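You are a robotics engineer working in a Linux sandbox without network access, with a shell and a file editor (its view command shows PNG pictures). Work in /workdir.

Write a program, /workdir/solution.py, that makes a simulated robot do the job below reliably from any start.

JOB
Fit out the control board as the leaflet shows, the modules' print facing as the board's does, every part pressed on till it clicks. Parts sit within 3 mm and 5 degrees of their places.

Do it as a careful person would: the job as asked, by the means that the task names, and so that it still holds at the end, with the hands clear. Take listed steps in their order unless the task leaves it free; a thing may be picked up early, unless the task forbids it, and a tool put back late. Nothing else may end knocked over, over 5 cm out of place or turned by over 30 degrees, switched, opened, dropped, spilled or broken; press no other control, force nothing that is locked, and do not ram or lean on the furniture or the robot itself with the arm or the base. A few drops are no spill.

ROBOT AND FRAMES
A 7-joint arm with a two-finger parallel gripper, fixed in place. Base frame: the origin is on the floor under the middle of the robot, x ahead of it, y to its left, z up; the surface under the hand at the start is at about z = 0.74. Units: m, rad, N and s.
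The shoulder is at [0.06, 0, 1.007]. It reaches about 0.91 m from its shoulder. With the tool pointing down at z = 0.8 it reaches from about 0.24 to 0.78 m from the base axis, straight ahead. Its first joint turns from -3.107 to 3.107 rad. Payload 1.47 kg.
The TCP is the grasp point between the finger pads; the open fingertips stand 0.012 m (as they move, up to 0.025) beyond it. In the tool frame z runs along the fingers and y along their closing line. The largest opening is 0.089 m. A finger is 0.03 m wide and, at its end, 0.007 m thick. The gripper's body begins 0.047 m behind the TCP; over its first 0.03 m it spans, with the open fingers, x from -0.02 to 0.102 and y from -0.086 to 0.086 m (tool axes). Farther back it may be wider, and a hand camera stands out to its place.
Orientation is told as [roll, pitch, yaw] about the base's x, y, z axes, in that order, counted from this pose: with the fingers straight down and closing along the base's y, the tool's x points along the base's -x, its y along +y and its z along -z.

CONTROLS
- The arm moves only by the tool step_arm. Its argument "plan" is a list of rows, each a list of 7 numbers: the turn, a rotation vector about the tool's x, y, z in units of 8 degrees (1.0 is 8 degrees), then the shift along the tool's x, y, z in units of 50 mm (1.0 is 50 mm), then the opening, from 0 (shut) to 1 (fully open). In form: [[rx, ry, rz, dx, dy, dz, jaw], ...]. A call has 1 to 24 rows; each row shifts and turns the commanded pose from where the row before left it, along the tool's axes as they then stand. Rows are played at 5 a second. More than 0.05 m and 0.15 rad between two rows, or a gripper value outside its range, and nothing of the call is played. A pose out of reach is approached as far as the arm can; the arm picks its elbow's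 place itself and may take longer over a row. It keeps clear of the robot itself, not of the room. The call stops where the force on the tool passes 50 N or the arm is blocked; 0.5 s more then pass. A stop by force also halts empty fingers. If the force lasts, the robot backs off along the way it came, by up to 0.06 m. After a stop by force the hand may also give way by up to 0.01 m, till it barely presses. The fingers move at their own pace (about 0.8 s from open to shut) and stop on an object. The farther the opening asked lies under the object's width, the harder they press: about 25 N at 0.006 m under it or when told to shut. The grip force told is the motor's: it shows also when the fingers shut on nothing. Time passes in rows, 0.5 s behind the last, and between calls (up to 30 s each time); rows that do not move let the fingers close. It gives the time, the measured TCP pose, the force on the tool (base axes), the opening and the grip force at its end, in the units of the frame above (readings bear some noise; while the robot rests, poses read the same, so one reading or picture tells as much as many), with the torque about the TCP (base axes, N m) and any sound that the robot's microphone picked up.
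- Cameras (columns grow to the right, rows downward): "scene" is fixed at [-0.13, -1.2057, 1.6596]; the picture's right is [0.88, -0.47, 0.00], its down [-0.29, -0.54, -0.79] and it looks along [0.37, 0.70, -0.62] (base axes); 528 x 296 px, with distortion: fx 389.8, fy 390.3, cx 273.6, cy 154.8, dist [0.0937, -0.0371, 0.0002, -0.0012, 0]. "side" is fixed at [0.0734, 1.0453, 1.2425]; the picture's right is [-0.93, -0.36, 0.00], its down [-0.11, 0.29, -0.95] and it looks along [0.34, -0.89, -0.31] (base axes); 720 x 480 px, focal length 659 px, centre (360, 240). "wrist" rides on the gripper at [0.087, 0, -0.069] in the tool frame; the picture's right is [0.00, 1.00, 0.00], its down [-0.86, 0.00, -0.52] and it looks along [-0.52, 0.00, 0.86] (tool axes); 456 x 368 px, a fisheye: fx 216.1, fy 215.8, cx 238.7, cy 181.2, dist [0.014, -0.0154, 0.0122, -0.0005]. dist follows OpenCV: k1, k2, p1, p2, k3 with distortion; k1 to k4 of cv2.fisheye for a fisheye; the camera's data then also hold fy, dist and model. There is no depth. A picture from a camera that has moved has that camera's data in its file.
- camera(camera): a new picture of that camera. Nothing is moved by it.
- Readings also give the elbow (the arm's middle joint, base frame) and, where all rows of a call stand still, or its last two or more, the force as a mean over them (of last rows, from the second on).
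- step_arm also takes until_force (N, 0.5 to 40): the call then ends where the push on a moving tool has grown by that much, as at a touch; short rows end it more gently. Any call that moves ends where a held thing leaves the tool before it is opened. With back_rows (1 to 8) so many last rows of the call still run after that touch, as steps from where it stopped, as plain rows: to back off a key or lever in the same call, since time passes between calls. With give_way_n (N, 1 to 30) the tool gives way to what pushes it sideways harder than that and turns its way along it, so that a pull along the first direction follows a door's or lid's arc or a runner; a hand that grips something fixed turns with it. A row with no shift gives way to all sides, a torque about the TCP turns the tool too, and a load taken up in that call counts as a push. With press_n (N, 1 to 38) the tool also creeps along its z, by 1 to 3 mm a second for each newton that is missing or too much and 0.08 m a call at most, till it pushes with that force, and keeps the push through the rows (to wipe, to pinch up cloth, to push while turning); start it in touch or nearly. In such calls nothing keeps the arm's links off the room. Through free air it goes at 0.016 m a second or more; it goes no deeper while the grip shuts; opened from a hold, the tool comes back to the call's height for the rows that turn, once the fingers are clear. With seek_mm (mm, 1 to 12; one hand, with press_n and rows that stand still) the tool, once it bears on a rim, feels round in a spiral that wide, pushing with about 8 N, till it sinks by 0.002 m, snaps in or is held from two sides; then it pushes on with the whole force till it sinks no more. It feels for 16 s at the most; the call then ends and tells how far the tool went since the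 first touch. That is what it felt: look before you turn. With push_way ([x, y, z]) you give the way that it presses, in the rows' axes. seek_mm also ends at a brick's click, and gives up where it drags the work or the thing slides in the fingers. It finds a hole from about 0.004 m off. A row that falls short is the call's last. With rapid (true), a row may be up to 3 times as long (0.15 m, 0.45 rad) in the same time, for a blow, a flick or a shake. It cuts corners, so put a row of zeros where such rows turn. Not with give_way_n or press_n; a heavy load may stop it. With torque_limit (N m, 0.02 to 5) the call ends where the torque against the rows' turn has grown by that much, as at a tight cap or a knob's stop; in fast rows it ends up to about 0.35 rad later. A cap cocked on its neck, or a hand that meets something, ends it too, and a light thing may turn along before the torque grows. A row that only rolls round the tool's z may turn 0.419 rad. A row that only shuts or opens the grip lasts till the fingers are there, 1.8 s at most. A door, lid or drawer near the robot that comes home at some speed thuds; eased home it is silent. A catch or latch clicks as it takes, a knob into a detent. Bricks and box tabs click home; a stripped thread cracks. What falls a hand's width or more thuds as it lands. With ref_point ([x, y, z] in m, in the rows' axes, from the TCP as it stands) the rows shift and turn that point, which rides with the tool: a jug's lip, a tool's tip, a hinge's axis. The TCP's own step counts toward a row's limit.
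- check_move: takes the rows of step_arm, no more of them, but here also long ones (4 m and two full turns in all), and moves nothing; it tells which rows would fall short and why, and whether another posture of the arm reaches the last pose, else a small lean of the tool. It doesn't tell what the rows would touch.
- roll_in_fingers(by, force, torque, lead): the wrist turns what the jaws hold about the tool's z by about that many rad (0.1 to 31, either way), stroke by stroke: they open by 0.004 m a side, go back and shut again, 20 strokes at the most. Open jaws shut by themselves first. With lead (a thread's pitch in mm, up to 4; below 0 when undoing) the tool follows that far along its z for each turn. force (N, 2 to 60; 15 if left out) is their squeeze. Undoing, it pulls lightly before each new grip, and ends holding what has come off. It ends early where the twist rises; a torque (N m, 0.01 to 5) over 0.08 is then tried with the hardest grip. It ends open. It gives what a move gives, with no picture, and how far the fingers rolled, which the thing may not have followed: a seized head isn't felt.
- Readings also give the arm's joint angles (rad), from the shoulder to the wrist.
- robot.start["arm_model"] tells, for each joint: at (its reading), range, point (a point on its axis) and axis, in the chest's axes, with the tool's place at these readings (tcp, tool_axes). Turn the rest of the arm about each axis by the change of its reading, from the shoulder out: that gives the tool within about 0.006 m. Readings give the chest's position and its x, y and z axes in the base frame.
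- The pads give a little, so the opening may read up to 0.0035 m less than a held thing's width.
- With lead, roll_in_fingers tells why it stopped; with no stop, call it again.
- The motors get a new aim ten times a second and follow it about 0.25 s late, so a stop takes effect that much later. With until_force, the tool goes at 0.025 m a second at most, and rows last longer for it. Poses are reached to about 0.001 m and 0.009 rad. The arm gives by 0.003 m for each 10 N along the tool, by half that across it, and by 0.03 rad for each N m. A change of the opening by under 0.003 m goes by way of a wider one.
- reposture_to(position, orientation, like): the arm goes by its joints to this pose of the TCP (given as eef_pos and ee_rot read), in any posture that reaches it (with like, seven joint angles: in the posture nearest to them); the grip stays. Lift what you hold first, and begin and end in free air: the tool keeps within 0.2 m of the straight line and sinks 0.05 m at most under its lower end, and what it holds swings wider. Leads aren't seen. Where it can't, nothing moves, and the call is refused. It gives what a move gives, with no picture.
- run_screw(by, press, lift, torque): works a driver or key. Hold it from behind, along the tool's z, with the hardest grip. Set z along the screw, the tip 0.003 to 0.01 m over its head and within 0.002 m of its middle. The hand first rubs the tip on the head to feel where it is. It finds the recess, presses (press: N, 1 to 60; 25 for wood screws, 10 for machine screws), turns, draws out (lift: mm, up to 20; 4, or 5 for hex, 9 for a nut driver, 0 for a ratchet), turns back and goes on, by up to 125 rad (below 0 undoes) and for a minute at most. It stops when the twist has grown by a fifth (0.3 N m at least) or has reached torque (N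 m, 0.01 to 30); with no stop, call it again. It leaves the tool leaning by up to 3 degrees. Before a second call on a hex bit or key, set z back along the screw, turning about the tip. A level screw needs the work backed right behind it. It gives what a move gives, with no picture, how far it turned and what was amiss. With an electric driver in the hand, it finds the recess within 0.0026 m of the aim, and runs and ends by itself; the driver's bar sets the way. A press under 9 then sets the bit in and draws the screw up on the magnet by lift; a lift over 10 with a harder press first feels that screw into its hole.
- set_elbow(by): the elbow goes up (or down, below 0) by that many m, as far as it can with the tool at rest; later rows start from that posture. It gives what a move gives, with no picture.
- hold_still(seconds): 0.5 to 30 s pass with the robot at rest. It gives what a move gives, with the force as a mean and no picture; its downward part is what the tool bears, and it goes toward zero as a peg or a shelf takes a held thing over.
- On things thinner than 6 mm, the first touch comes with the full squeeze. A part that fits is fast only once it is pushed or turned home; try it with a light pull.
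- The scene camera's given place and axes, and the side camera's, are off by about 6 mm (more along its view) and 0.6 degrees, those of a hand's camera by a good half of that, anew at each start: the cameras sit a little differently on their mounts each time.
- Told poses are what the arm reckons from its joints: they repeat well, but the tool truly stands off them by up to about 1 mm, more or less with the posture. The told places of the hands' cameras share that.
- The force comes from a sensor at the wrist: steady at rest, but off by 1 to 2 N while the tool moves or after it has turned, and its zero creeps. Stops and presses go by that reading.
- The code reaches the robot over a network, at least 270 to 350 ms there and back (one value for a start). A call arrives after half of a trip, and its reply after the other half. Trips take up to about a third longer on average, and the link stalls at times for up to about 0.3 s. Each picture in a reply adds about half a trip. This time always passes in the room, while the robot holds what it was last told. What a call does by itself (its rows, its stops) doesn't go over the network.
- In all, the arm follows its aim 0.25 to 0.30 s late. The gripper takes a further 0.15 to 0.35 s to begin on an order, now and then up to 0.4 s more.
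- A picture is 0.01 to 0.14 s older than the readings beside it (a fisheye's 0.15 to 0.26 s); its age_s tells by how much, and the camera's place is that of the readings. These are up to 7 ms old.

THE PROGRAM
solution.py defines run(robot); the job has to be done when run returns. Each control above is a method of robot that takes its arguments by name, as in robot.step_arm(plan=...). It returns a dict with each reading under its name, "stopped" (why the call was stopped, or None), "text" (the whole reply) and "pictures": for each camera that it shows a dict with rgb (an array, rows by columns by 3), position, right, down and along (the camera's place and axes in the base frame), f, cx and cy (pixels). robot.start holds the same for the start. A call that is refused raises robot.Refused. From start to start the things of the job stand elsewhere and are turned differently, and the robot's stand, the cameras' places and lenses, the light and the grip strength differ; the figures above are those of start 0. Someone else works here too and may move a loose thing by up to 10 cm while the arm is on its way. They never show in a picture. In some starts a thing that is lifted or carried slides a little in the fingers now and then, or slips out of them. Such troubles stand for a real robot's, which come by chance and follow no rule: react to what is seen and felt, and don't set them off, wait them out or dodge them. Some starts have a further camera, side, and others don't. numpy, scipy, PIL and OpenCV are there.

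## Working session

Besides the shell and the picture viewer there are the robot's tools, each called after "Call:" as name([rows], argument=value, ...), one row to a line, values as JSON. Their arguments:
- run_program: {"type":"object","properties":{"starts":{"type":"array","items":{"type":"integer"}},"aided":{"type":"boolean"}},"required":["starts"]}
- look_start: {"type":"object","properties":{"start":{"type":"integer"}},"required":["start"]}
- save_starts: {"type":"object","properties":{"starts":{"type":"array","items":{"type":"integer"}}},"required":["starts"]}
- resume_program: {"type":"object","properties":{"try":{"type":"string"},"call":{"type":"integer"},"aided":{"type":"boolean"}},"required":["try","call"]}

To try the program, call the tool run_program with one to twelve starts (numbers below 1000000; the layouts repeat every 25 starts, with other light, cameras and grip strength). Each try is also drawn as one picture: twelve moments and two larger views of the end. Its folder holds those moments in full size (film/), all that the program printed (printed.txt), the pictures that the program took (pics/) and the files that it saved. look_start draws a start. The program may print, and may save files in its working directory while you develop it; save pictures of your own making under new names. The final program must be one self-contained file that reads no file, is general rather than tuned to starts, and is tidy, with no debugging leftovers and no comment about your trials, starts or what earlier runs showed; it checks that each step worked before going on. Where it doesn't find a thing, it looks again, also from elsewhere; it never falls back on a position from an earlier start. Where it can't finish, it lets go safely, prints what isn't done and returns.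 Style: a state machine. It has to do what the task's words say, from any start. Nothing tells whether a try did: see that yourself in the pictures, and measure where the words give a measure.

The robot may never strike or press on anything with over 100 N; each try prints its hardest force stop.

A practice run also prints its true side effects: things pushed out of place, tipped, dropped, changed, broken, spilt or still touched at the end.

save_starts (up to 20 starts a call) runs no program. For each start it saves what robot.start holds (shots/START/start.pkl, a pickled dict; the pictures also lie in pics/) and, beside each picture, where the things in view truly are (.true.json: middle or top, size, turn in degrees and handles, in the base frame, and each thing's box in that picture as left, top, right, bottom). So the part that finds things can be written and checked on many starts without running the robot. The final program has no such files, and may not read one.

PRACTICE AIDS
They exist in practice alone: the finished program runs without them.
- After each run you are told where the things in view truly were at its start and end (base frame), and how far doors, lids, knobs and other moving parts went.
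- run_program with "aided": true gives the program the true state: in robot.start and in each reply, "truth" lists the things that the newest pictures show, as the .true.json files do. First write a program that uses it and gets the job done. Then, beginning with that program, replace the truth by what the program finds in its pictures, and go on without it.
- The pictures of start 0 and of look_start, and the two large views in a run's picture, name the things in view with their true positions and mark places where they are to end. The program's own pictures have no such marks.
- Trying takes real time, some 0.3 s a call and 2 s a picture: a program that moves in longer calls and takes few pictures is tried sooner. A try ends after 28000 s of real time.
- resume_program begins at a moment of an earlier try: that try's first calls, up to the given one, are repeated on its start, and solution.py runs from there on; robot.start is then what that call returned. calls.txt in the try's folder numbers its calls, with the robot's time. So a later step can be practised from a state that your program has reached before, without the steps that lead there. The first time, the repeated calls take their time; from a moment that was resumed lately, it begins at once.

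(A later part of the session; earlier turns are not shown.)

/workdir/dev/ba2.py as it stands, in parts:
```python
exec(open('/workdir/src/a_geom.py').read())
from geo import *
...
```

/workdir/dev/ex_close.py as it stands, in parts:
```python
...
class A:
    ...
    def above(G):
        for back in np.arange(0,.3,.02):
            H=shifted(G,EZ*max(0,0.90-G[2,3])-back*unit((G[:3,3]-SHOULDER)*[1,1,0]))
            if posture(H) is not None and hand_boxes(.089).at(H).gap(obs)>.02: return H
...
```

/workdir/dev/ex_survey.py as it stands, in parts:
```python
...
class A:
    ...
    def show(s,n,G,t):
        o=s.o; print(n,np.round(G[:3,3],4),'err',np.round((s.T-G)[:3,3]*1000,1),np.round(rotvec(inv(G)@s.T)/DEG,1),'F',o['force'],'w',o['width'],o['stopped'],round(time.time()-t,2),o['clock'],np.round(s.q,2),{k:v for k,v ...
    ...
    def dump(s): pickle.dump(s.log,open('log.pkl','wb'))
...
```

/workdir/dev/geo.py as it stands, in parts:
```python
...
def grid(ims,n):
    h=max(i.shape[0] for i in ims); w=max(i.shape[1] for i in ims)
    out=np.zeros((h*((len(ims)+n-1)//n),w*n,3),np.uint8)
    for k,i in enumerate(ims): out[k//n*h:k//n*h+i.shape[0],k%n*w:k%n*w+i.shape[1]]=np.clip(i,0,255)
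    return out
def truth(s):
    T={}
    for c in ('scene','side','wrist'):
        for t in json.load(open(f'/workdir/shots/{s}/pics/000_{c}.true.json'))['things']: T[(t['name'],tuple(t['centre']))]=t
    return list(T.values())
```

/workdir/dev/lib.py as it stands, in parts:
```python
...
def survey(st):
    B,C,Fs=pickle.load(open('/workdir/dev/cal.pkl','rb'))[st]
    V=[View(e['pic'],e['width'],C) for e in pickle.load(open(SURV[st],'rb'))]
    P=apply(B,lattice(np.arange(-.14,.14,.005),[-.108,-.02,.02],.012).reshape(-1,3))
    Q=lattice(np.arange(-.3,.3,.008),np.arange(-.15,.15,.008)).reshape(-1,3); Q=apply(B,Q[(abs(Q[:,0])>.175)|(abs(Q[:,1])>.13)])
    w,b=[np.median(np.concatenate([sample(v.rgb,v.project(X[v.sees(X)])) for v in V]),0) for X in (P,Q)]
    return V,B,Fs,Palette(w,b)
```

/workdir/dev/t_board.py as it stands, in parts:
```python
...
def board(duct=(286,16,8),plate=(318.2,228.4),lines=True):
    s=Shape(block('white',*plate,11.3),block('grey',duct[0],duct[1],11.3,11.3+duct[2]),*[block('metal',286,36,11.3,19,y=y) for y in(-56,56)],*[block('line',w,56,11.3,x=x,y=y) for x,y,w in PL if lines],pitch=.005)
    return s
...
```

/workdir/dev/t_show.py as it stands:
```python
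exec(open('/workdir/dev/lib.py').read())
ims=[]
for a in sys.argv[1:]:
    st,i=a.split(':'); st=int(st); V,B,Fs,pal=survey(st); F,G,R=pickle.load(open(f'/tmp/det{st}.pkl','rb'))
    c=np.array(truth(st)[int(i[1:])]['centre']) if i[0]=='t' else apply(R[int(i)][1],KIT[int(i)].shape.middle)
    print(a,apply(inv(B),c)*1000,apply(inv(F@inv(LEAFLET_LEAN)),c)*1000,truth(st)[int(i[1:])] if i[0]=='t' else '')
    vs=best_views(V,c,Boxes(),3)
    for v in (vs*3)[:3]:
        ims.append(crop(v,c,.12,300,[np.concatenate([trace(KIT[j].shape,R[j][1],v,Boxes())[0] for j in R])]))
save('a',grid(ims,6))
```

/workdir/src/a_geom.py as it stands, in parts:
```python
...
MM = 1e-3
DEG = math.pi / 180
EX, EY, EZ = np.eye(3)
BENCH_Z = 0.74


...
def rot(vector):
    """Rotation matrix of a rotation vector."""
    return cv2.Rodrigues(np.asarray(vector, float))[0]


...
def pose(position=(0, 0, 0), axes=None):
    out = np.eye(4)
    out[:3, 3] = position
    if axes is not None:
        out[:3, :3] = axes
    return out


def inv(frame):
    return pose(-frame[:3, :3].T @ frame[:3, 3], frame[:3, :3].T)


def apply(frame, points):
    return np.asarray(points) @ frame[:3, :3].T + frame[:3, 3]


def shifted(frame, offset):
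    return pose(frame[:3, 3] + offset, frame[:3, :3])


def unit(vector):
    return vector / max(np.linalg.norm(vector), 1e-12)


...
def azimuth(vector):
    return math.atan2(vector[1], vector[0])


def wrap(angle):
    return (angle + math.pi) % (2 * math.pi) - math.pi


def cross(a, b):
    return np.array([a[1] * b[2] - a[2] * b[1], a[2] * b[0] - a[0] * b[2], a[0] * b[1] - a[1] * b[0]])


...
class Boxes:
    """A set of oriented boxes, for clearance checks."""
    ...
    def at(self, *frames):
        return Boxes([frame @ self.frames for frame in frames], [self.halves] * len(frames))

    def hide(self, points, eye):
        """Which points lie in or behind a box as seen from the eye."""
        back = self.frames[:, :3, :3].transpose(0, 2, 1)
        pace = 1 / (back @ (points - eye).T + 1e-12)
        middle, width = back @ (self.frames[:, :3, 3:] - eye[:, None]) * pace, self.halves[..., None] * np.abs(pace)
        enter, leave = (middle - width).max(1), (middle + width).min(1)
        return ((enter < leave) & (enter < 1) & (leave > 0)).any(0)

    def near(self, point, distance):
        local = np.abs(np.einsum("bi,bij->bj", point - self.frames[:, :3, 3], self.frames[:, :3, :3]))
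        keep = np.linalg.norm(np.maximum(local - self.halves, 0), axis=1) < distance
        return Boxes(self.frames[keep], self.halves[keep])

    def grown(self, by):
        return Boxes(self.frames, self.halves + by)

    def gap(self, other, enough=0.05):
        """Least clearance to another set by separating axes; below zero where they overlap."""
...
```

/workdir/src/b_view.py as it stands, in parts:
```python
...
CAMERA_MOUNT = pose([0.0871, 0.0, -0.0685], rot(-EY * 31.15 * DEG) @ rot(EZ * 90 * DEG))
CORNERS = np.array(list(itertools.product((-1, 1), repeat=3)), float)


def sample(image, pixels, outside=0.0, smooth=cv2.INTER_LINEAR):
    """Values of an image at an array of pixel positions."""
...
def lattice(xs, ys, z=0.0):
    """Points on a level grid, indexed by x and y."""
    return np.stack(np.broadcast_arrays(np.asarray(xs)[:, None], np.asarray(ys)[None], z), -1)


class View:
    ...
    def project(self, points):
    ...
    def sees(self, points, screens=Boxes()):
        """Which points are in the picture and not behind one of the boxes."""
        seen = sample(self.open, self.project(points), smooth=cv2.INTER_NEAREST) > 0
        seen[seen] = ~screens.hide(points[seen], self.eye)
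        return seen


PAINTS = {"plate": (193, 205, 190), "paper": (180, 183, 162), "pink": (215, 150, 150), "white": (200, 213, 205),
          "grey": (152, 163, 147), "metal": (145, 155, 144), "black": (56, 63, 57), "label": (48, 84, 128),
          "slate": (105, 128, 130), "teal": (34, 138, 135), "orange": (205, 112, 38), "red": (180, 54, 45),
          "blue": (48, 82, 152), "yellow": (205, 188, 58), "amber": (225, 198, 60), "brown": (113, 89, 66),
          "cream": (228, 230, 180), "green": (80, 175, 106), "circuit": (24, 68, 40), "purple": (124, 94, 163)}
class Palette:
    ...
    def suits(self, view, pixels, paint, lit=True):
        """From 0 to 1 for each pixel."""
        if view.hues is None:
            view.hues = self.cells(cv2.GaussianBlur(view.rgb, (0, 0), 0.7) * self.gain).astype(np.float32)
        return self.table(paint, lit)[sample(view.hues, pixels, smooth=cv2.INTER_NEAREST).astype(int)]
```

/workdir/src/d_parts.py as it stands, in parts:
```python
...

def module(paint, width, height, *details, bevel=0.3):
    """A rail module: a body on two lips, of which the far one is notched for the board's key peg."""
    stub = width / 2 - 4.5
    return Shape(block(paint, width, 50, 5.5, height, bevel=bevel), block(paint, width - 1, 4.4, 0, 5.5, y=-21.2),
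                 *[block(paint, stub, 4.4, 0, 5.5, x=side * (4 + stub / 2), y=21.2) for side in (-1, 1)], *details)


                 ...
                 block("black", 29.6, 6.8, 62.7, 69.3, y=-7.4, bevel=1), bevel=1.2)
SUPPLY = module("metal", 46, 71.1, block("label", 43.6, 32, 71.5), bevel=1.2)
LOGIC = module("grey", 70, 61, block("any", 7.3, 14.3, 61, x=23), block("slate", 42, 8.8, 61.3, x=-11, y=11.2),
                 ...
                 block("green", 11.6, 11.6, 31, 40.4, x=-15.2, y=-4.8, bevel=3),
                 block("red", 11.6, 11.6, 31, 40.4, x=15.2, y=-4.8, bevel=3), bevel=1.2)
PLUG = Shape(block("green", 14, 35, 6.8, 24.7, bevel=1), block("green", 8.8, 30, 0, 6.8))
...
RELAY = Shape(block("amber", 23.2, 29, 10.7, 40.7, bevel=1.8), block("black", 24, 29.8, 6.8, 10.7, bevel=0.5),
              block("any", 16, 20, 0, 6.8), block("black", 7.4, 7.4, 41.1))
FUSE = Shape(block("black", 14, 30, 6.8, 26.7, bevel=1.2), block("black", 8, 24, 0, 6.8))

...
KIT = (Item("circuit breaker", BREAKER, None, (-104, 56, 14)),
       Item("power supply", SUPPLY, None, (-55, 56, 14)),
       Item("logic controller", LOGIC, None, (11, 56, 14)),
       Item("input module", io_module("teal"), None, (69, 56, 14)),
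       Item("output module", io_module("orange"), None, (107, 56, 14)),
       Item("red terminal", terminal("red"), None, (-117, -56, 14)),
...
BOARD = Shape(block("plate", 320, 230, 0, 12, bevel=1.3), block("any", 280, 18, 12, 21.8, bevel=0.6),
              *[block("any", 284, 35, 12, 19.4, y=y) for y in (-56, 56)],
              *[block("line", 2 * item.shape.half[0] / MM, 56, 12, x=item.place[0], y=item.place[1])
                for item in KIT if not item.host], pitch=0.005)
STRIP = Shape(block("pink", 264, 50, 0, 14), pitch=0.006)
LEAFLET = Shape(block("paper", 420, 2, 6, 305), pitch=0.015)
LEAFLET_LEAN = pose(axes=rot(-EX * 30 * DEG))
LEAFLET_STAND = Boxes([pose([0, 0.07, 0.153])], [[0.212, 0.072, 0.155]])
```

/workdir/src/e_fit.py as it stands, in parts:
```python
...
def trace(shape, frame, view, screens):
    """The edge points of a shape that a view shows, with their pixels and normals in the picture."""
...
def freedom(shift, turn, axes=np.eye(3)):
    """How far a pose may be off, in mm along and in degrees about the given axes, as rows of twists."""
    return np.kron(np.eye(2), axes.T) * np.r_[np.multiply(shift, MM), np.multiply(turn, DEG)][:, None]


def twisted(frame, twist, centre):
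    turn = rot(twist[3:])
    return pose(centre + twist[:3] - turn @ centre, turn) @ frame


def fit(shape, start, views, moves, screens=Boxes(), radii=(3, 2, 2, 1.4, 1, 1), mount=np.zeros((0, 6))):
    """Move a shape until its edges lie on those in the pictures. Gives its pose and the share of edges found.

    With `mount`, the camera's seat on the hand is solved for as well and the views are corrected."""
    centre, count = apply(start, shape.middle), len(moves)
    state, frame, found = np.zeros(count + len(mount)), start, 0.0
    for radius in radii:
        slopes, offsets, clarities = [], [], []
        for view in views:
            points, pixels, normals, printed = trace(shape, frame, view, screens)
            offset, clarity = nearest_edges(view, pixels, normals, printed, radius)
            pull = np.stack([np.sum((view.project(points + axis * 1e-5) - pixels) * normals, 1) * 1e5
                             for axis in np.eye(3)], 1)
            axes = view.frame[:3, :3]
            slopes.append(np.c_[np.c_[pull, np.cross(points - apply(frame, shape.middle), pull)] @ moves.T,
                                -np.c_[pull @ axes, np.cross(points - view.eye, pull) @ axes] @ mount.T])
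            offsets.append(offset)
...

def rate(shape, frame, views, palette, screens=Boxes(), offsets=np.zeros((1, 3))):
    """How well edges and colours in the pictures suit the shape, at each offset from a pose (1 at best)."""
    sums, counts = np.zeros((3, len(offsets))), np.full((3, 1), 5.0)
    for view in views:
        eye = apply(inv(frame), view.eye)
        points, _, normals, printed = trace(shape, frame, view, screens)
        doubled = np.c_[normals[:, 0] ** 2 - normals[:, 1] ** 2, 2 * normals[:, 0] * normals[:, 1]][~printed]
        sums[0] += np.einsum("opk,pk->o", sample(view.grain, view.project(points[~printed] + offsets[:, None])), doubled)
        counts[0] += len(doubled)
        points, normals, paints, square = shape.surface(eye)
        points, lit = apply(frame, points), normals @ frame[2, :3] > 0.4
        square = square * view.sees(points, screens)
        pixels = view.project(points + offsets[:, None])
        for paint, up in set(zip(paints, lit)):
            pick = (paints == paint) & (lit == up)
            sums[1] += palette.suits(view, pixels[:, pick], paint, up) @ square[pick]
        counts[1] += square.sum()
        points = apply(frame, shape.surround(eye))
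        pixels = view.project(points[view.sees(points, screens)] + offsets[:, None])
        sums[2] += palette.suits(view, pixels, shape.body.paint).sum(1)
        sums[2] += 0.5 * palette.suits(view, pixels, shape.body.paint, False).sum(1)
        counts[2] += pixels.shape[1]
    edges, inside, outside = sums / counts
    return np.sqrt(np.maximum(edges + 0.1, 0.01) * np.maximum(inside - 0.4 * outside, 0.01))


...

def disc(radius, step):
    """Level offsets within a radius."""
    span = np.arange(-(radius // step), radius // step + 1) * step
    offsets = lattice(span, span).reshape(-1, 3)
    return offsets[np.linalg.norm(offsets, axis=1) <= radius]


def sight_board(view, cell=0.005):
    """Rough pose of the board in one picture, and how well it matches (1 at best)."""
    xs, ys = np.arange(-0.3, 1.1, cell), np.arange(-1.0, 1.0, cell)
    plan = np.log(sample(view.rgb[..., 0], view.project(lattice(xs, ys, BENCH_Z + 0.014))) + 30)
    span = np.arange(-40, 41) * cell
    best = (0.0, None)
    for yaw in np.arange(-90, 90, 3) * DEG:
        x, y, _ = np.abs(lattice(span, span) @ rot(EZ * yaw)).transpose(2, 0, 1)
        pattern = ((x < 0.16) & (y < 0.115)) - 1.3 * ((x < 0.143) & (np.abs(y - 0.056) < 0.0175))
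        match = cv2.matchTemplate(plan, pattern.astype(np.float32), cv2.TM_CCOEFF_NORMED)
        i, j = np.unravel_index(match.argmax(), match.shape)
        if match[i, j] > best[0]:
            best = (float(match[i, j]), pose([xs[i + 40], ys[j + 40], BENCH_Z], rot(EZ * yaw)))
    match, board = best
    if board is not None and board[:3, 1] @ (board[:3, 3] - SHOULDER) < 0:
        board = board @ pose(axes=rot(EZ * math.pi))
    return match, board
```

```bash
cd /workdir && cat > src/c_shape.py <<'E'


# --------------------------------------------------------------------------- shapes

Block = namedtuple("Block", "paint middle half bevel")


def block(paint, width, depth, low, high=None, x=0.0, y=0.0, bevel=0.0):
    """A painted box, in mm; without a top it is a flat patch of print or the mouth of a socket."""
    high = low if high is None else high
    return Block(paint, np.array([x, y, (low + high) / 2]) * MM, np.array([width, depth, high - low]) / 2 * MM,
                 bevel * MM)


def spread(half, pitch):
    """Evenly spaced places between -half and half."""
    count = max(1, round(2 * half / pitch))
    return (2 * np.arange(count) + 1 - count) * half / count


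class Shape:
    """A thing made of blocks, with sample points on its edges and faces.

    Its origin is the middle of its foot, its first block is its body, and `telltale` is the block whose colour
    shows best from above."""

    def __init__(self, *blocks, pitch=0.003, telltale=0):
        self.blocks, self.body, self.telltale = blocks, blocks[0], blocks[telltale]
        solid = [b for b in blocks if b.half[2] > 0]
        patches = [b for b in blocks if b.half[2] == 0]
        self.boxes = Boxes([pose(b.middle) for b in solid], [b.half for b in solid])
        self.core, self.hull = self.boxes.grown(-0.15 * MM), self.boxes.grown(0.7 * pitch)
        self.corners = self.boxes.corners()
        low, high = self.corners.min(0), self.corners.max(0)
        self.middle, self.half = (low + high) / 2, (high - low) / 2
        edges, faces = [], []
        for b in blocks:
            flat = b.half[2] == 0
            for along, u, v in ((EX, EY, EZ), (EY, EX, EZ), (EZ, EX, EY)):
                for n1, n2 in itertools.product((u, -u), (v,) if flat else (v, -v)):
                    edges += [(b.middle + b.half * (n1 + n2) + s * along, along, n1, n2, b.bevel, b.paint == "line")
                              for s in spread(b.half @ along - b.bevel, pitch) if b.half @ along > 0]
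                for normal in (along, -along):
                    faces += [(b.middle + b.half * normal + s * u + t * v, normal, b)
                              for s in spread(b.half @ u, 2 * pitch) for t in spread(b.half @ v, 2 * pitch)
                              if b.paint in PAINTS and (normal[2] > 0 or not flat)]
        faces = [(point, normal, b.paint) for point, normal, b in faces if not any(
            np.all(np.abs(point - o.middle) < o.half + 1.1 * MM) for o in patches if o.half[0] < b.half[0])]
        self.edges = [np.array(column) for column in zip(*edges)]
        self.faces = [np.array(column) for column in zip(*faces)]
        self.halo = self.edges[0] + 1.3 * pitch * (self.edges[2] + self.edges[3])

    def outline(self, eye):
        """Edge points seen from a place in the shape's frame, their directions, and which are printed lines."""
        seen = ~self.core.hide(self.edges[0], eye)
        points, along, n1, n2, bevel, printed = (column[seen] for column in self.edges)
        a, b = (np.sum((eye - points) * n, 1, keepdims=True) for n in (n1, n2))
        bulge = np.where(a * b > 0, (n1 + n2) / math.sqrt(2), (abs(b) * n1 + abs(a) * n2) / (np.hypot(a, b) + 1e-9))
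        return points + bevel[:, None] * (bulge - n1 - n2), along, printed

    def surface(self, eye):
        """Face points seen from a place in the shape's frame, their normals, paints, and how squarely they show."""
        points, normals, paints = self.faces
        square = np.sum((eye - points) * normals, 1) / np.linalg.norm(eye - points, axis=1)
        seen = square > 0.15
        seen[seen] = ~self.core.hide(points[seen], eye)
        return points[seen], normals[seen], paints[seen], square[seen]

    def surround(self, eye):
        """Points that show just outside the shape."""
        return self.halo[~self.hull.hide(eye + 3 * (self.halo - eye), eye)]

    def resting(self, up, spot, yaw=0.0):
        """Pose of the shape with its direction `up` upward and its middle over a spot on a level surface."""
        level = unit(EY - up * up[1]) if abs(up[1]) < 0.9 else unit(EX - up * up[0])
        axes = rot(EZ * yaw) @ np.array([cross(level, up), level, up])
        return pose(spot + EZ * np.max((self.middle - self.corners) @ up) - axes @ self.middle, axes)
E
python3 - <<'E'
s=open('/workdir/src/a_geom.py').read()
s=s.replace('''    def grown(self, by):''','''    def corners(self):
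        turned = (CORNERS * self.halves[:, None]) @ self.frames[:, :3, :3].transpose(0, 2, 1)
        return (turned + self.frames[:, None, :3, 3]).reshape(-1, 3)

    def grown(self, by):''')
s=s.replace("BENCH_Z = 0.74\n","CORNERS = np.array(list(itertools.product((-1, 1), repeat=3)), float)\nHALF_TURN = np.diag([-1.0, -1.0, 1.0, 1.0])\nBENCH_Z = 0.74\n")
open('/workdir/src/a_geom.py','w').write(s)
s=open('/workdir/src/b_view.py').read()
s=s.replace("CORNERS = np.array(list(itertools.product((-1, 1), repeat=3)), float)\n","")
open('/workdir/src/b_view.py','w').write(s)
s=open('/workdir/src/d_parts.py').read()
s=s.replace("*details, bevel=0.3):","*details, bevel=0.3, telltale=0):").replace("for side in (-1, 1)], *details)","for side in (-1, 1)], *details,\n                 telltale=telltale)")
s=s.replace('''block("label", 43.6, 32, 71.5), bevel=1.2)''','''block("label", 43.6, 32, 71.5), block("lettering", 36, 5.6, 71.5, y=10.7),
                block("lettering", 22, 4.8, 71.5, x=7, y=-10.6), bevel=1.2, telltale=4)''')
s=s.replace("y=-4.8, bevel=3), bevel=1.2)","y=-4.8, bevel=3), bevel=1.2, telltale=-1)")
s=s.replace('''block("any", 16, 20, 0, 6.8), block("black", 7.4''','''*[block("any", 2, 20, 0, 6.8, x=x) for x in (-7, 7)], block("any", 7.4''')
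s=s.replace('''block("black", 8, 24, 0, 6.8))''','''block("black", 8, 24, 0, 6.8), block("grey", 4, 20, 27))''')
open('/workdir/src/d_parts.py','w').write(s)
E
cat > src/f_find.py <<'E'


# --------------------------------------------------------------------------- finding things

Sighting = namedtuple("Sighting", "score frame")
UNSEEN = Sighting(0.0, None)
ON_LEVEL = freedom((5, 5, 0), (0, 0, 10))
ANY_WAY = freedom((5, 5, 5), (10, 10, 10))
FACES = (EZ, EX, EY, -EX, -EY, -EZ)


def best_of(sightings):
    return max(sightings, key=lambda sighting: sighting.score, default=UNSEEN)


def best_views(views, point, screens=Boxes(), count=4):
    return sorted((view for view in views if view.sees(point[None], screens)[0]),
                  key=lambda view: np.linalg.norm(view.eye - point))[:count]


class Finder:
    """Looks for things in a set of views, past what is known to stand there."""

    def __init__(self, views, palette, screens=Boxes()):
        self.views, self.palette, self.screens = views, palette, screens

    def about(self, point, count=4):
        screens = self.screens.near(point, 0.15)
        return Finder(best_views(self.views, point, screens, count), self.palette, screens)

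    def rate(self, shape, frame, offsets=np.zeros((1, 3))):
        """How well edges and colours in the pictures suit the shape, at each offset from a pose (1 at best)."""
        sums, counts = np.zeros((3, len(offsets))), np.full((3, 1), 5.0)
        thin = slice(None, None, 1 if len(offsets) == 1 else 2)
        for view in self.views:
            eye = apply(inv(frame), view.eye)
            points, _, normals, printed = trace(shape, frame, view, self.screens)
            points, (x, y) = points[~printed][thin], normals[~printed][thin].T
            grain = sample(view.grain, view.project(points + offsets[:, None]))
            sums[0] += grain[..., 0] @ (x * x - y * y) + grain[..., 1] @ (2 * x * y)
            counts[0] += len(points)
            points, normals, paints, square = shape.surface(eye)
            points, lit = apply(frame, points), normals @ frame[2, :3] > 0.4
            square = square * view.sees(points, self.screens)
            pixels = view.project(points + offsets[:, None])
            for paint, up in set(zip(paints, lit)):
                pick = (paints == paint) & (lit == up)
                sums[1] += self.palette.suits(view, pixels[:, pick], paint, up) @ square[pick]
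            counts[1] += square.sum()
            points = apply(frame, shape.surround(eye)[thin])
            pixels = view.project(points[view.sees(points, self.screens)] + offsets[:, None])
            sums[2] += self.palette.suits(view, pixels, shape.body.paint).sum(1)
            sums[2] += self.palette.suits(view, pixels, shape.body.paint, False).sum(1) / 2
            counts[2] += pixels.shape[1]
        edges, inside, outside = sums / counts
        return np.sqrt(np.maximum(edges + 0.1, 0.01) * np.maximum(inside - 0.4 * outside, 0.01))

    def judge(self, shape, frame):
        """Score of a pose; nothing can stand inside another thing."""
        fits = shape.boxes.at(frame).gap(self.screens) > -0.005 and apply(frame, shape.corners)[:, 2].min() > BENCH_Z - 0.005
        return Sighting(float(self.rate(shape, frame)[0]) if fits else 0.0, frame)

    def search(self, shape, frames, offsets=np.zeros((1, 3)), keep=1):
        """The best few of some poses, each moved to its best offset."""
        scores = np.array([self.rate(shape, frame, offsets) for frame in frames])
        return [shifted(frames[k], offsets[scores[k].argmax()]) for k in np.argsort(-scores.max(1))[:keep]]

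    def refine(self, shape, frame, moves=ON_LEVEL):
        """Fit a pose to the edges and tell which way round the part stands."""
        frame = fit(shape, frame, self.views, moves, self.screens, radii=(2.5, 2, 1.4, 1))[0]
        return best_of(self.judge(shape, frame @ turn) for turn in (np.eye(4), HALF_TURN))

    def heat(self, points, looks):
        """How much all views agree that one of some (paint, lit) pairs shows at each point."""
        flat = points.reshape(-1, 3)
        total, weight = np.zeros(len(flat)), np.full(len(flat), 0.15)
        for view in self.views:
            trust = np.minimum(1, (0.3 / np.linalg.norm(flat - view.eye, axis=1)) ** 3)
            seen = trust > 0.1
            seen[seen] = view.sees(flat[seen])
            pixels = view.project(flat[seen])
            total[seen] += trust[seen] * np.max([self.palette.suits(view, pixels, *look) for look in looks], 0)
            weight[seen] += trust[seen]
        warm = total > 0.1 * weight
        warm[warm] = ~self.screens.grown(0.003).hide(flat[warm], 100 * EZ)
        return (warm * total / weight).reshape(points.shape[:-1]) ** 2

    def hot_spots(self, points, looks, size, count):
        cell = np.linalg.norm((points[1] - points[0]).reshape(-1, 3)[0])
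        heat = ndimage.gaussian_filter(self.heat(points, looks), 0.5 * size / cell)
        peaks = (heat == ndimage.maximum_filter(heat, round(0.028 / cell))) & (heat > max(0.06, 0.3 * heat.max()))
        return points[peaks][np.argsort(-heat[peaks])[:count]]

    def on_bench(self, shape, up, floor, count=3):
        """Sightings of a shape that rests with its direction `up` upward somewhere on a level grid."""
        mark = shape.telltale if up is EZ else shape.body
        crown = mark.middle + up * 0.8 * mark.half
        height = apply(shape.resting(up, np.zeros(3)), crown)[2]
        size = mark.half[up == 0]
        sightings = []
        for spot in self.hot_spots(floor + height * EZ, [(mark.paint, True)], min(size), count):
            frames = [shape.resting(up, spot, yaw) for yaw in np.arange(0, 360, 15) * DEG]
            frames = [shifted(frame, spot - apply(frame, crown)) for frame in frames]
            offsets = disc(0.005 + 0.3 * np.linalg.norm(size), 0.003)
            sightings += [self.about(spot).refine(shape, frame)
                          for frame in self.about(spot, 3).search(shape, frames, offsets, keep=3)]
        return sightings

    def settle(self, shape, frame):
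        """Let a rough pose tilt and rise as the pictures ask."""
        for angle in np.array([15, 10, 6]) * DEG:
            twists = np.r_[np.zeros((1, 6)), np.eye(6)[3:] * angle, -np.eye(6)[3:] * angle]
            frames = [twisted(frame, twist, apply(frame, shape.middle)) for twist in twists]
            frame = self.search(shape, frames, ball(0.0045, 0.002))[0]
        return self.refine(shape, frame, ANY_WAY)

    def tumbled(self, shape, floor, count=2):
        """Sightings of a shape that lies any way, also on or against other things, over a level grid."""
        cell = np.linalg.norm(floor[1, 0] - floor[0, 0])
        space = floor[:, :, None] + np.arange(min(shape.half), 0.07 + max(shape.half), cell)[:, None] * EZ
        ups = [unit(np.array(up, float)) for up in itertools.product((-1, 0, 1), repeat=3) if any(up)]
        sightings = []
        for spot in self.hot_spots(space, [(shape.body.paint, lit) for lit in (True, False)], np.mean(shape.half), count):
            frames = [shape.resting(up, spot, yaw) for up in ups if tuple(up[:2]) >= (0, 0)
                      for yaw in np.arange(0, 360, 22.5) * DEG]
            frames = [shifted(frame, spot - apply(frame, shape.body.middle)) for frame in frames]
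            close = self.about(spot + 0.005 * EZ, 3)
            step = 0.002 + 0.06 * max(shape.half)
            sightings += [close.settle(shape, frame) for frame in close.search(shape, frames, ball(3 * step, step), keep=6)]
        return sightings

    def leaflet(self, board):
        """Pose of the leaflet's sheet, which leans behind the board."""
        frames = [board @ pose([0, 0.25, 0], rot(EZ * yaw)) @ LEAFLET_LEAN for yaw in np.arange(-24, 25, 4) * DEG]
        frame = self.search(LEAFLET, frames, disc(0.2, 0.015))[0]
        for slides in ([0.0], np.arange(-0.2, 0.2, 0.01)):
            frame = self.search(LEAFLET, [frame @ pose(slide * EX) for slide in slides])[0]
            frame = fit(LEAFLET, frame, self.views, freedom((20, 20, 0), (0, 0, 5)), radii=(10, 8, 6, 4, 3, 2))[0]
        return self.judge(LEAFLET, frame)

    def strip(self, floor):
        sightings = []
        for spot in self.hot_spots(floor + STRIP.middle, [("pink", True)], 0.1, 1):
            frames = [STRIP.resting(EZ, spot - STRIP.middle, yaw) for yaw in np.arange(0, 180, 5) * DEG]
            frame = self.about(spot).search(STRIP, frames, disc(0.06, 0.006))[0]
            sightings.append(self.refine(STRIP, fit(STRIP, frame, self.views, ON_LEVEL, radii=(6, 4))[0]))
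        return best_of(sightings)
E
python3 - <<'E'
s=open('/workdir/src/e_fit.py').read()
s=s[:s.index("def rate(")]+s[s.index("def disc("):]
s=s.replace('''def sight_board(''','''def ball(radius, step):
    offsets = np.concatenate([disc(radius, step) + k * step * EZ for k in np.arange(-(radius // step), radius // step + 1)])
    return offsets[np.linalg.norm(offsets, axis=1) <= radius]


def sight_board(''')
s=s.replace("        slopes, offsets, clarities = [], [], []\n","        slopes, offsets, clarities = [np.zeros((0, len(state)))], [np.zeros(0)], [np.zeros(0)]\n")
open('/workdir/src/e_fit.py','w').write(s)
E
cat > dev/t_find.py <<'E'
exec(open('/workdir/dev/lib.py').read())
for st in map(int,sys.argv[1:]):
    V,B,Fs,pal=survey(st); t=time.time(); th=truth(st)
    floor=apply(B,lattice(np.arange(-.7,.7,.004),np.arange(-.26,.45,.004)))
    f=Finder(V,pal,BOARD.boxes.at(B)); (qf,F),(qg,G)=f.leaflet(B),f.strip(floor); scr=BOARD.boxes.at(B)+STRIP.boxes.at(G)+LEAFLET_STAND.at(F)
    R={}; T=set()
    for thr,n in ((.6,2),(.6,5),(0,0)):
        for i in sorted(range(18),key=lambda i:-np.prod(KIT[i].shape.half)):
            if i in R: continue
            s=KIT[i].shape; f=Finder(V,pal,scr)
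            g=best_of(x for up in (FACES[:3] if KIT[i].host else FACES[:1]) for x in f.on_bench(s,up,floor,n or 2))
            if not n: print('    was',i,g.score); g=best_of(f.tumbled(s,floor[::2,::2])); T.add(i)
            if g.score>thr: R[i]=g; scr=scr+s.boxes.at(g.frame)
    row=[]
    for i in range(18):
        if i not in R: row.append('--'); continue
        g=R[i]; s=KIT[i].shape; c=apply(g.frame,s.middle); d=[np.linalg.norm(c[:2]-t['centre'][:2]) for t in th]; j=int(np.argmin(d)); tag='T'*(i in T)
        tilt=np.arccos(min(1,g.frame[2,2]))/DEG
        if d[j]<.03 and KIT[j].shape is s:
            e=abs(wrap(azimuth(g.frame[:3,0])-th[j]['yaw']*DEG)/DEG)
            if d[j]>.003: tag+='(%.0fmm)'%(d[j]*1000)
            if th[j]['tilt']<20: tag+='f'*int(e>175 and i<12)+'(%.0fd)'%e*int(5<e<175)
            if abs(tilt-th[j]['tilt'])>5: tag+='BADUP'
        else: tag+='(on%d)'%j if d[j]<.03 else '?'
        row.append('%2.0f%s%s'%(g.score*100,'L%.0f'%tilt if tilt>1 else '',tag))
    print('%2d %4.1fs %.2f %.2f'%(st,time.time()-t,qf,qg),' '.join('%-3s'%r for r in row),flush=True)
    pickle.dump((F,G,{i:(g.score,g.frame) for i,g in R.items()}),open(f'/workdir/dev/det/{st}.pkl','wb'))
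E
cd dev && mkdir -p det && sed -i 's#/tmp/det{st}#det/{st}#' t_show.py && export OMP_NUM_THREADS=1 && python3 t_cal.py | cut -c1-200 && (python3 t_find.py 2 4 6 8 15 16 19 0 1 3 5 7 9 > /tmp/o1 2>&1 & python3 t_find.py 10 11 12 13 14 17 18 20 21 22 23 24 > /tmp/o2 2>&1; wait; cat /tmp/o1 /tmp/o2)
```

```text
7 0.53 [459.   247.13 739.8   -0.04   0.02 -44.99] [ 1.32 -2.74  0.01] 0.77 [ 4.54  2.57 -3.34  0.    0.06 -0.51] 16 [-0.62 -0.5   0.03  0.72] [0.32 0.28 0.31 0.04]
10 0.55 [499.99  99.55 740.03   0.    -0.01 -90.  ] [ 0.45 -5.01 -0.  ] 0.67 [ 0.89  1.75  3.47 -0.18  0.15  0.01] 16 [-0.2   0.01  0.05  0.63] [0.37 0.31 0.44 0.07]
12 0.53 [499.98   0.65 739.9   -0.03   0.03 -89.99] [-0.65 -0.02  0.01] 0.67 [-1.2   2.9  -2.16  0.16 -0.06 -0.23] 16 [-0.17  0.95  0.04  0.62] [0.43 0.37 0.5  0.06]
14 0.51 [530.48 248.43 739.9    0.01   0.   -45.02] [-2.09  2.76 -0.02] 0.73 [ 2.06  0.54 -6.66  0.45  0.41  0.44] 16 [ 0.18  0.91 -0.01  0.69] [0.32 0.3  0.45 0.05]
17 0.56 [ 450.58 -149.9   739.9    -0.01    0.03  -89.99] [-0.1  -4.42  0.01] 0.77 [-0.96  1.01 -0.07 -0.32 -0.04 -0.34] 16 [ 0.4   0.15 -0.2   0.74] [0.24 0.29 0.67 0.05]
20 0.52 [494.97 283.02 739.86  -0.01   0.03 -44.97] [-2.15  2.12  0.03] 0.68 [-1.    0.19 -6.53  0.29 -0.26 -0.24] 16 [ 0.32 -0.04  0.19  0.65] [0.38 0.41 0.51 0.06]
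21 0.53 [450.23  49.65 739.88  -0.01   0.05 -89.87] [0.35 0.23 0.13] 0.73 [ 2.32 -2.92  2.35  0.13 -0.34 -0.16] 15 [ 0.07 -0.45  0.14  0.66] [0.49 0.4  0.43 0.05]
22 0.54 [494.62 212.05 740.03  -0.04   0.02 -44.97] [-1.72 -5.89  0.03] 0.74 [-1.4   4.08 -2.02 -0.34 -0.    0.21] 16 [-0.45 -0.37  0.23  0.69] [0.18 0.48 0.44 0.04]
24 0.49 [450.08  49.54 739.98   0.02  -0.   -90.07] [-4.54  0.08 -0.07] 0.61 [-2.47  0.34  0.2  -0.31  0.26  0.18] 16 [-0.02 -0.4  -0.03  0.58] [0.39 0.43 0.72 0.05]
Still running in the background as job /tmp/bash_jobs.1000/ac871151e709 (pid 2483).
```

```bash
cd /workdir; ls; ls src dev; cat /tmp/bash_jobs.1000/ac871151e709/rc 2>/dev/null; cat /tmp/o1 /tmp/o2; ps aux | grep python | head
```

```text
dev
pics
runs
shots
solution.py
src
start0
v
dev:
ba.py
ba17.pkl
ba2.py
cal.pkl
cal17.pkl
col.pkl
det
ex_close.py
ex_survey.py
exarm.py
exbase.py
geo.py
lib.py
meas.py
t2.py
t3.py
t_board.py
t_cal.py
t_close.py
t_col.py
t_find.py
t_hand.py
t_ik.py
t_leaf.py
t_meas.py
t_meas2.py
t_show.py
t_stand.py

src:
a_geom.py
b_view.py
c_shape.py
d_parts.py
e_fit.py
f_find.py
    was 11 0.0
    was 0 0.0
    was 9 0.0
    was 6 0.3681265382805565
    was 7 0.3996621828810912
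    was 16 0.4734173279577767
    was 17 0.4561947108639694
 2 56.1s 0.86 0.97 36L168T? 78  75  83  83  69f 71L1T 74Tf 86f 49L105T? 84  70T 83  81  76  73  36L33T? 50L100T?
    was 11 0.0
    was 0 0.0
    was 9 0.0
    was 7 0.40379523943491646
    was 17 0.4634947177057936
 4 46.9s 0.91 0.97 46L65T? 79  86  78  77  65  67  69Tf 80  55L72T? 84f --  75  72  71  68? 61L90 52L100T?
    was 11 0.12486876353362138
    was 0 0.0
    was 9 0.0
    was 5 0.0
    was 17 0.35122888225491133
 6 52.0s 0.92 0.93 40L76T? 71  80  82  69  39L126T? 71  72  82f 55L98T? 86f --  76  72L90 70(8d) 72? 70  52L100T?
    was 11 0.0
    was 0 0.0
    was 9 0.0
    was 5 0.0
    was 16 0.42375882232908746
    was 17 0.4653306052341864
 8 47.8s 0.92 0.96 40L100T? 68  80  82  81  --  60  64f 80f 48L108T? 87f --  77  75  70  64  33L7T? 55L80T?
    was 11 0.0
    was 0 0.0
    was 9 0.0
    was 5 0.0
    was 17 0.42614091301069257
15 44.1s 0.91 0.93 72T 74  76  79  81  --  70f 64  75f 54L106T? 80  --  73  72  61  66  64? 46L70T?
    was 11 0.0
    was 0 0.0
    was 9 0.0
    was 5 0.0
    was 6 0.430055761484718
    was 7 0.40661229355056155
    was 17 0.4265982916152924
16 53.2s 0.90 0.92 36L72T? 62  78  80  78  --  75T 63Tf 80  54L94T? 86  --  81  79  71  65? 64  44L96T?
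    was 11 0.0
    was 0 0.0
    was 9 0.0
    was 6 0.4279926986231608
    was 13 0.5084697117890109
19 44.4s 0.88 0.93 39L100T? 74  83  87  71  73  82T 73f 83  51L109T? 87f 42L4T(16mm) 79  72L4T 66  69? 69  66L90?
    was 11 0.0
    was 0 0.0
    was 9 0.0
    was 5 0.0
    was 7 0.35458288403034266
    was 17 0.5321879436648096
 0 46.9s 0.87 0.97 40L102T? 76  83  79  78  31L143T? 70f 48L23T? 82f 52L106T? 82f --  83  73  73  65? 63  49L102T?
    was 11 0.0
    was 9 0.0
    was 5 0.0
    was 6 0.4323608672684366
    was 7 0.3961281458883903
    was 17 0.4717317369962259
 1 43.1s 0.88 0.95 85  73  84  77  78  40L126T? 81T 71T 81f 50L67T? 86  --  83  82  69  71? 68  48L99T?
    was 11 0.0
    was 0 0.0
    was 4 0.4558951011870039
    was 9 0.0
    was 5 0.0
    was 6 0.40550246456743383
    was 13 0.3389328905895086
    was 17 0.3974079799355268
 3 59.5s 0.88 0.96 37L148T? 74  75  72  67T --  67T 68  81  51L105T? 80  19L141T(on13) 79  40L12T(on11) 63  69? 64  54L68T?
    was 2 0.0
    was 11 0.0
    was 0 0.0
    was 9 0.0
    was 5 0.0
    was 7 0.42903032407034447
    was 17 0.44317287303458364
 5 52.7s 0.90 0.98 45L106T? 75  --  84  82  40L130T? 76f 72T 80  55L106T? 86  35L84T? 83  80  71  69? 68  55L61T?
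    was 2 0.0
    was 11 0.0
    was 0 0.0
    was 9 0.0
    was 5 0.0
    was 17 0.4789015998627774
 7 50.1s 0.89 0.97 36L167T? 76  --  76  74  39L130T? 75  72f 82  48L69T? 88f --  79  77  75  68  66? 47L100T?
    was 11 0.0
    was 0 0.0
    was 9 0.0
    was 5 0.0
    was 7 0.39326495613351975
    was 16 0.5591604113212064
    was 17 0.4017116031923379
10 59.9s 0.92 0.96 38L73T? 75  76  81  78  --  68  71L1T 79f 51L96T? 84f --  82  77  70  65  59L2T? 43L71T?
    was 11 0.0
    was 0 0.0
    was 9 0.0
    was 17 0.4498121811664467
11 43.0s 0.88 0.96 83T 76  79  86  80  74f 77  74f 78f 53L70T? 86f --  82  77  62  68? 64  50L102T?
    was 11 0.0
    was 0 0.0
    was 9 0.0
    was 17 0.402970630398495
12 42.0s 0.86 0.97 36L68T? 70  85  71  75  65f 74  73f 80  52L69T? 82f --  78  78  65  63? 62  57L98T?
    was 11 0.0
    was 0 0.0
    was 9 0.0
    was 7 0.4431528666752477
    was 17 0.461124329004019
13 45.2s 0.89 0.96 38L86T? 75  80  81  76  69f 78f 72Tf 79  51L65T? 81f --  75  68L90 70  73? 69  57L102T?
    was 11 0.1289047385178126
    was 0 0.0
    was 9 0.0
    was 5 0.0
    was 13 0.4965328899834572
    was 17 0.4434640994542488
14 52.5s 0.87 0.95 37L117T? 73  80  82  76  --  62f 74  81  55L95T? 84f --  72  44L59T? 66  72  71? 56L97T?
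    was 11 0.0
    was 0 0.0
    was 9 0.0
    was 5 0.0
17 40.7s 0.90 0.98 37L100T? 75  84  85  77  80Tf 76f 69  83f 52L70T? 88  --  79  78  73  67  61? 74L90?
    was 11 0.0
    was 0 0.0
    was 9 0.0
    was 16 0.5616811814522165
    was 17 0.4365600126982295
18 46.9s 0.91 0.96 47L33T? 77  84  84  82  72f 77f 70f 83  53L70T? 85f 66L2T 82  80  71L90 74  68T? 50L104T?
    was 2 0.0
    was 11 0.12187189626986052
    was 0 0.0
    was 9 0.0
    was 5 0.0
    was 17 0.5568641611796608
20 53.9s 0.91 0.98 37L166T? 75  --  79  77  38L128T? 76f 71  83  56L72T? 86f --  79  78  67  73? 67  52L102T?
    was 11 0.0
    was 0 0.0
    was 9 0.0
    was 17 0.49430519645279036
21 39.9s 0.92 0.97 38L165T? 70  82  75  74  74  71f 67  80f 53L99T? 82f --  75  69L90 71  71? 63  53L99T?
    was 2 0.0
    was 11 0.0
    was 0 0.0
    was 9 0.0
    was 5 0.0
    was 7 0.395916354528814
    was 17 0.4510859327782015
22 57.4s 0.89 0.97 35L166T? 73  --  81  81  41L128T? 73  74Tf 84f 57L71T? 87f --  79  78  71  76? 69  56L100T?
    was 11 0.0
    was 0 0.0
    was 9 0.0
    was 7 0.0
    was 16 0.0
    was 17 0.39279310838419457
23 53.2s 0.92 0.97 38L155T? 77  83  80  67  68  70f 65T 78f 51L72T? 80f --  76  68  65  62? 59L92T 54L70T?
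    was 1 0.554293545377932
    was 11 0.0
    was 0 0.0
    was 9 0.0
    was 17 0.517068111759253
24 46.8s 0.90 0.95 41L27T? 37L161T? 77  77  74  64  66  63f 76f 48L71T? 82f 39L21T? 77  74  69  67  65? 46L76T?
agent     2629  0.0  0.0   4320  2680 ?        S    23:10   0:00 grep python
```

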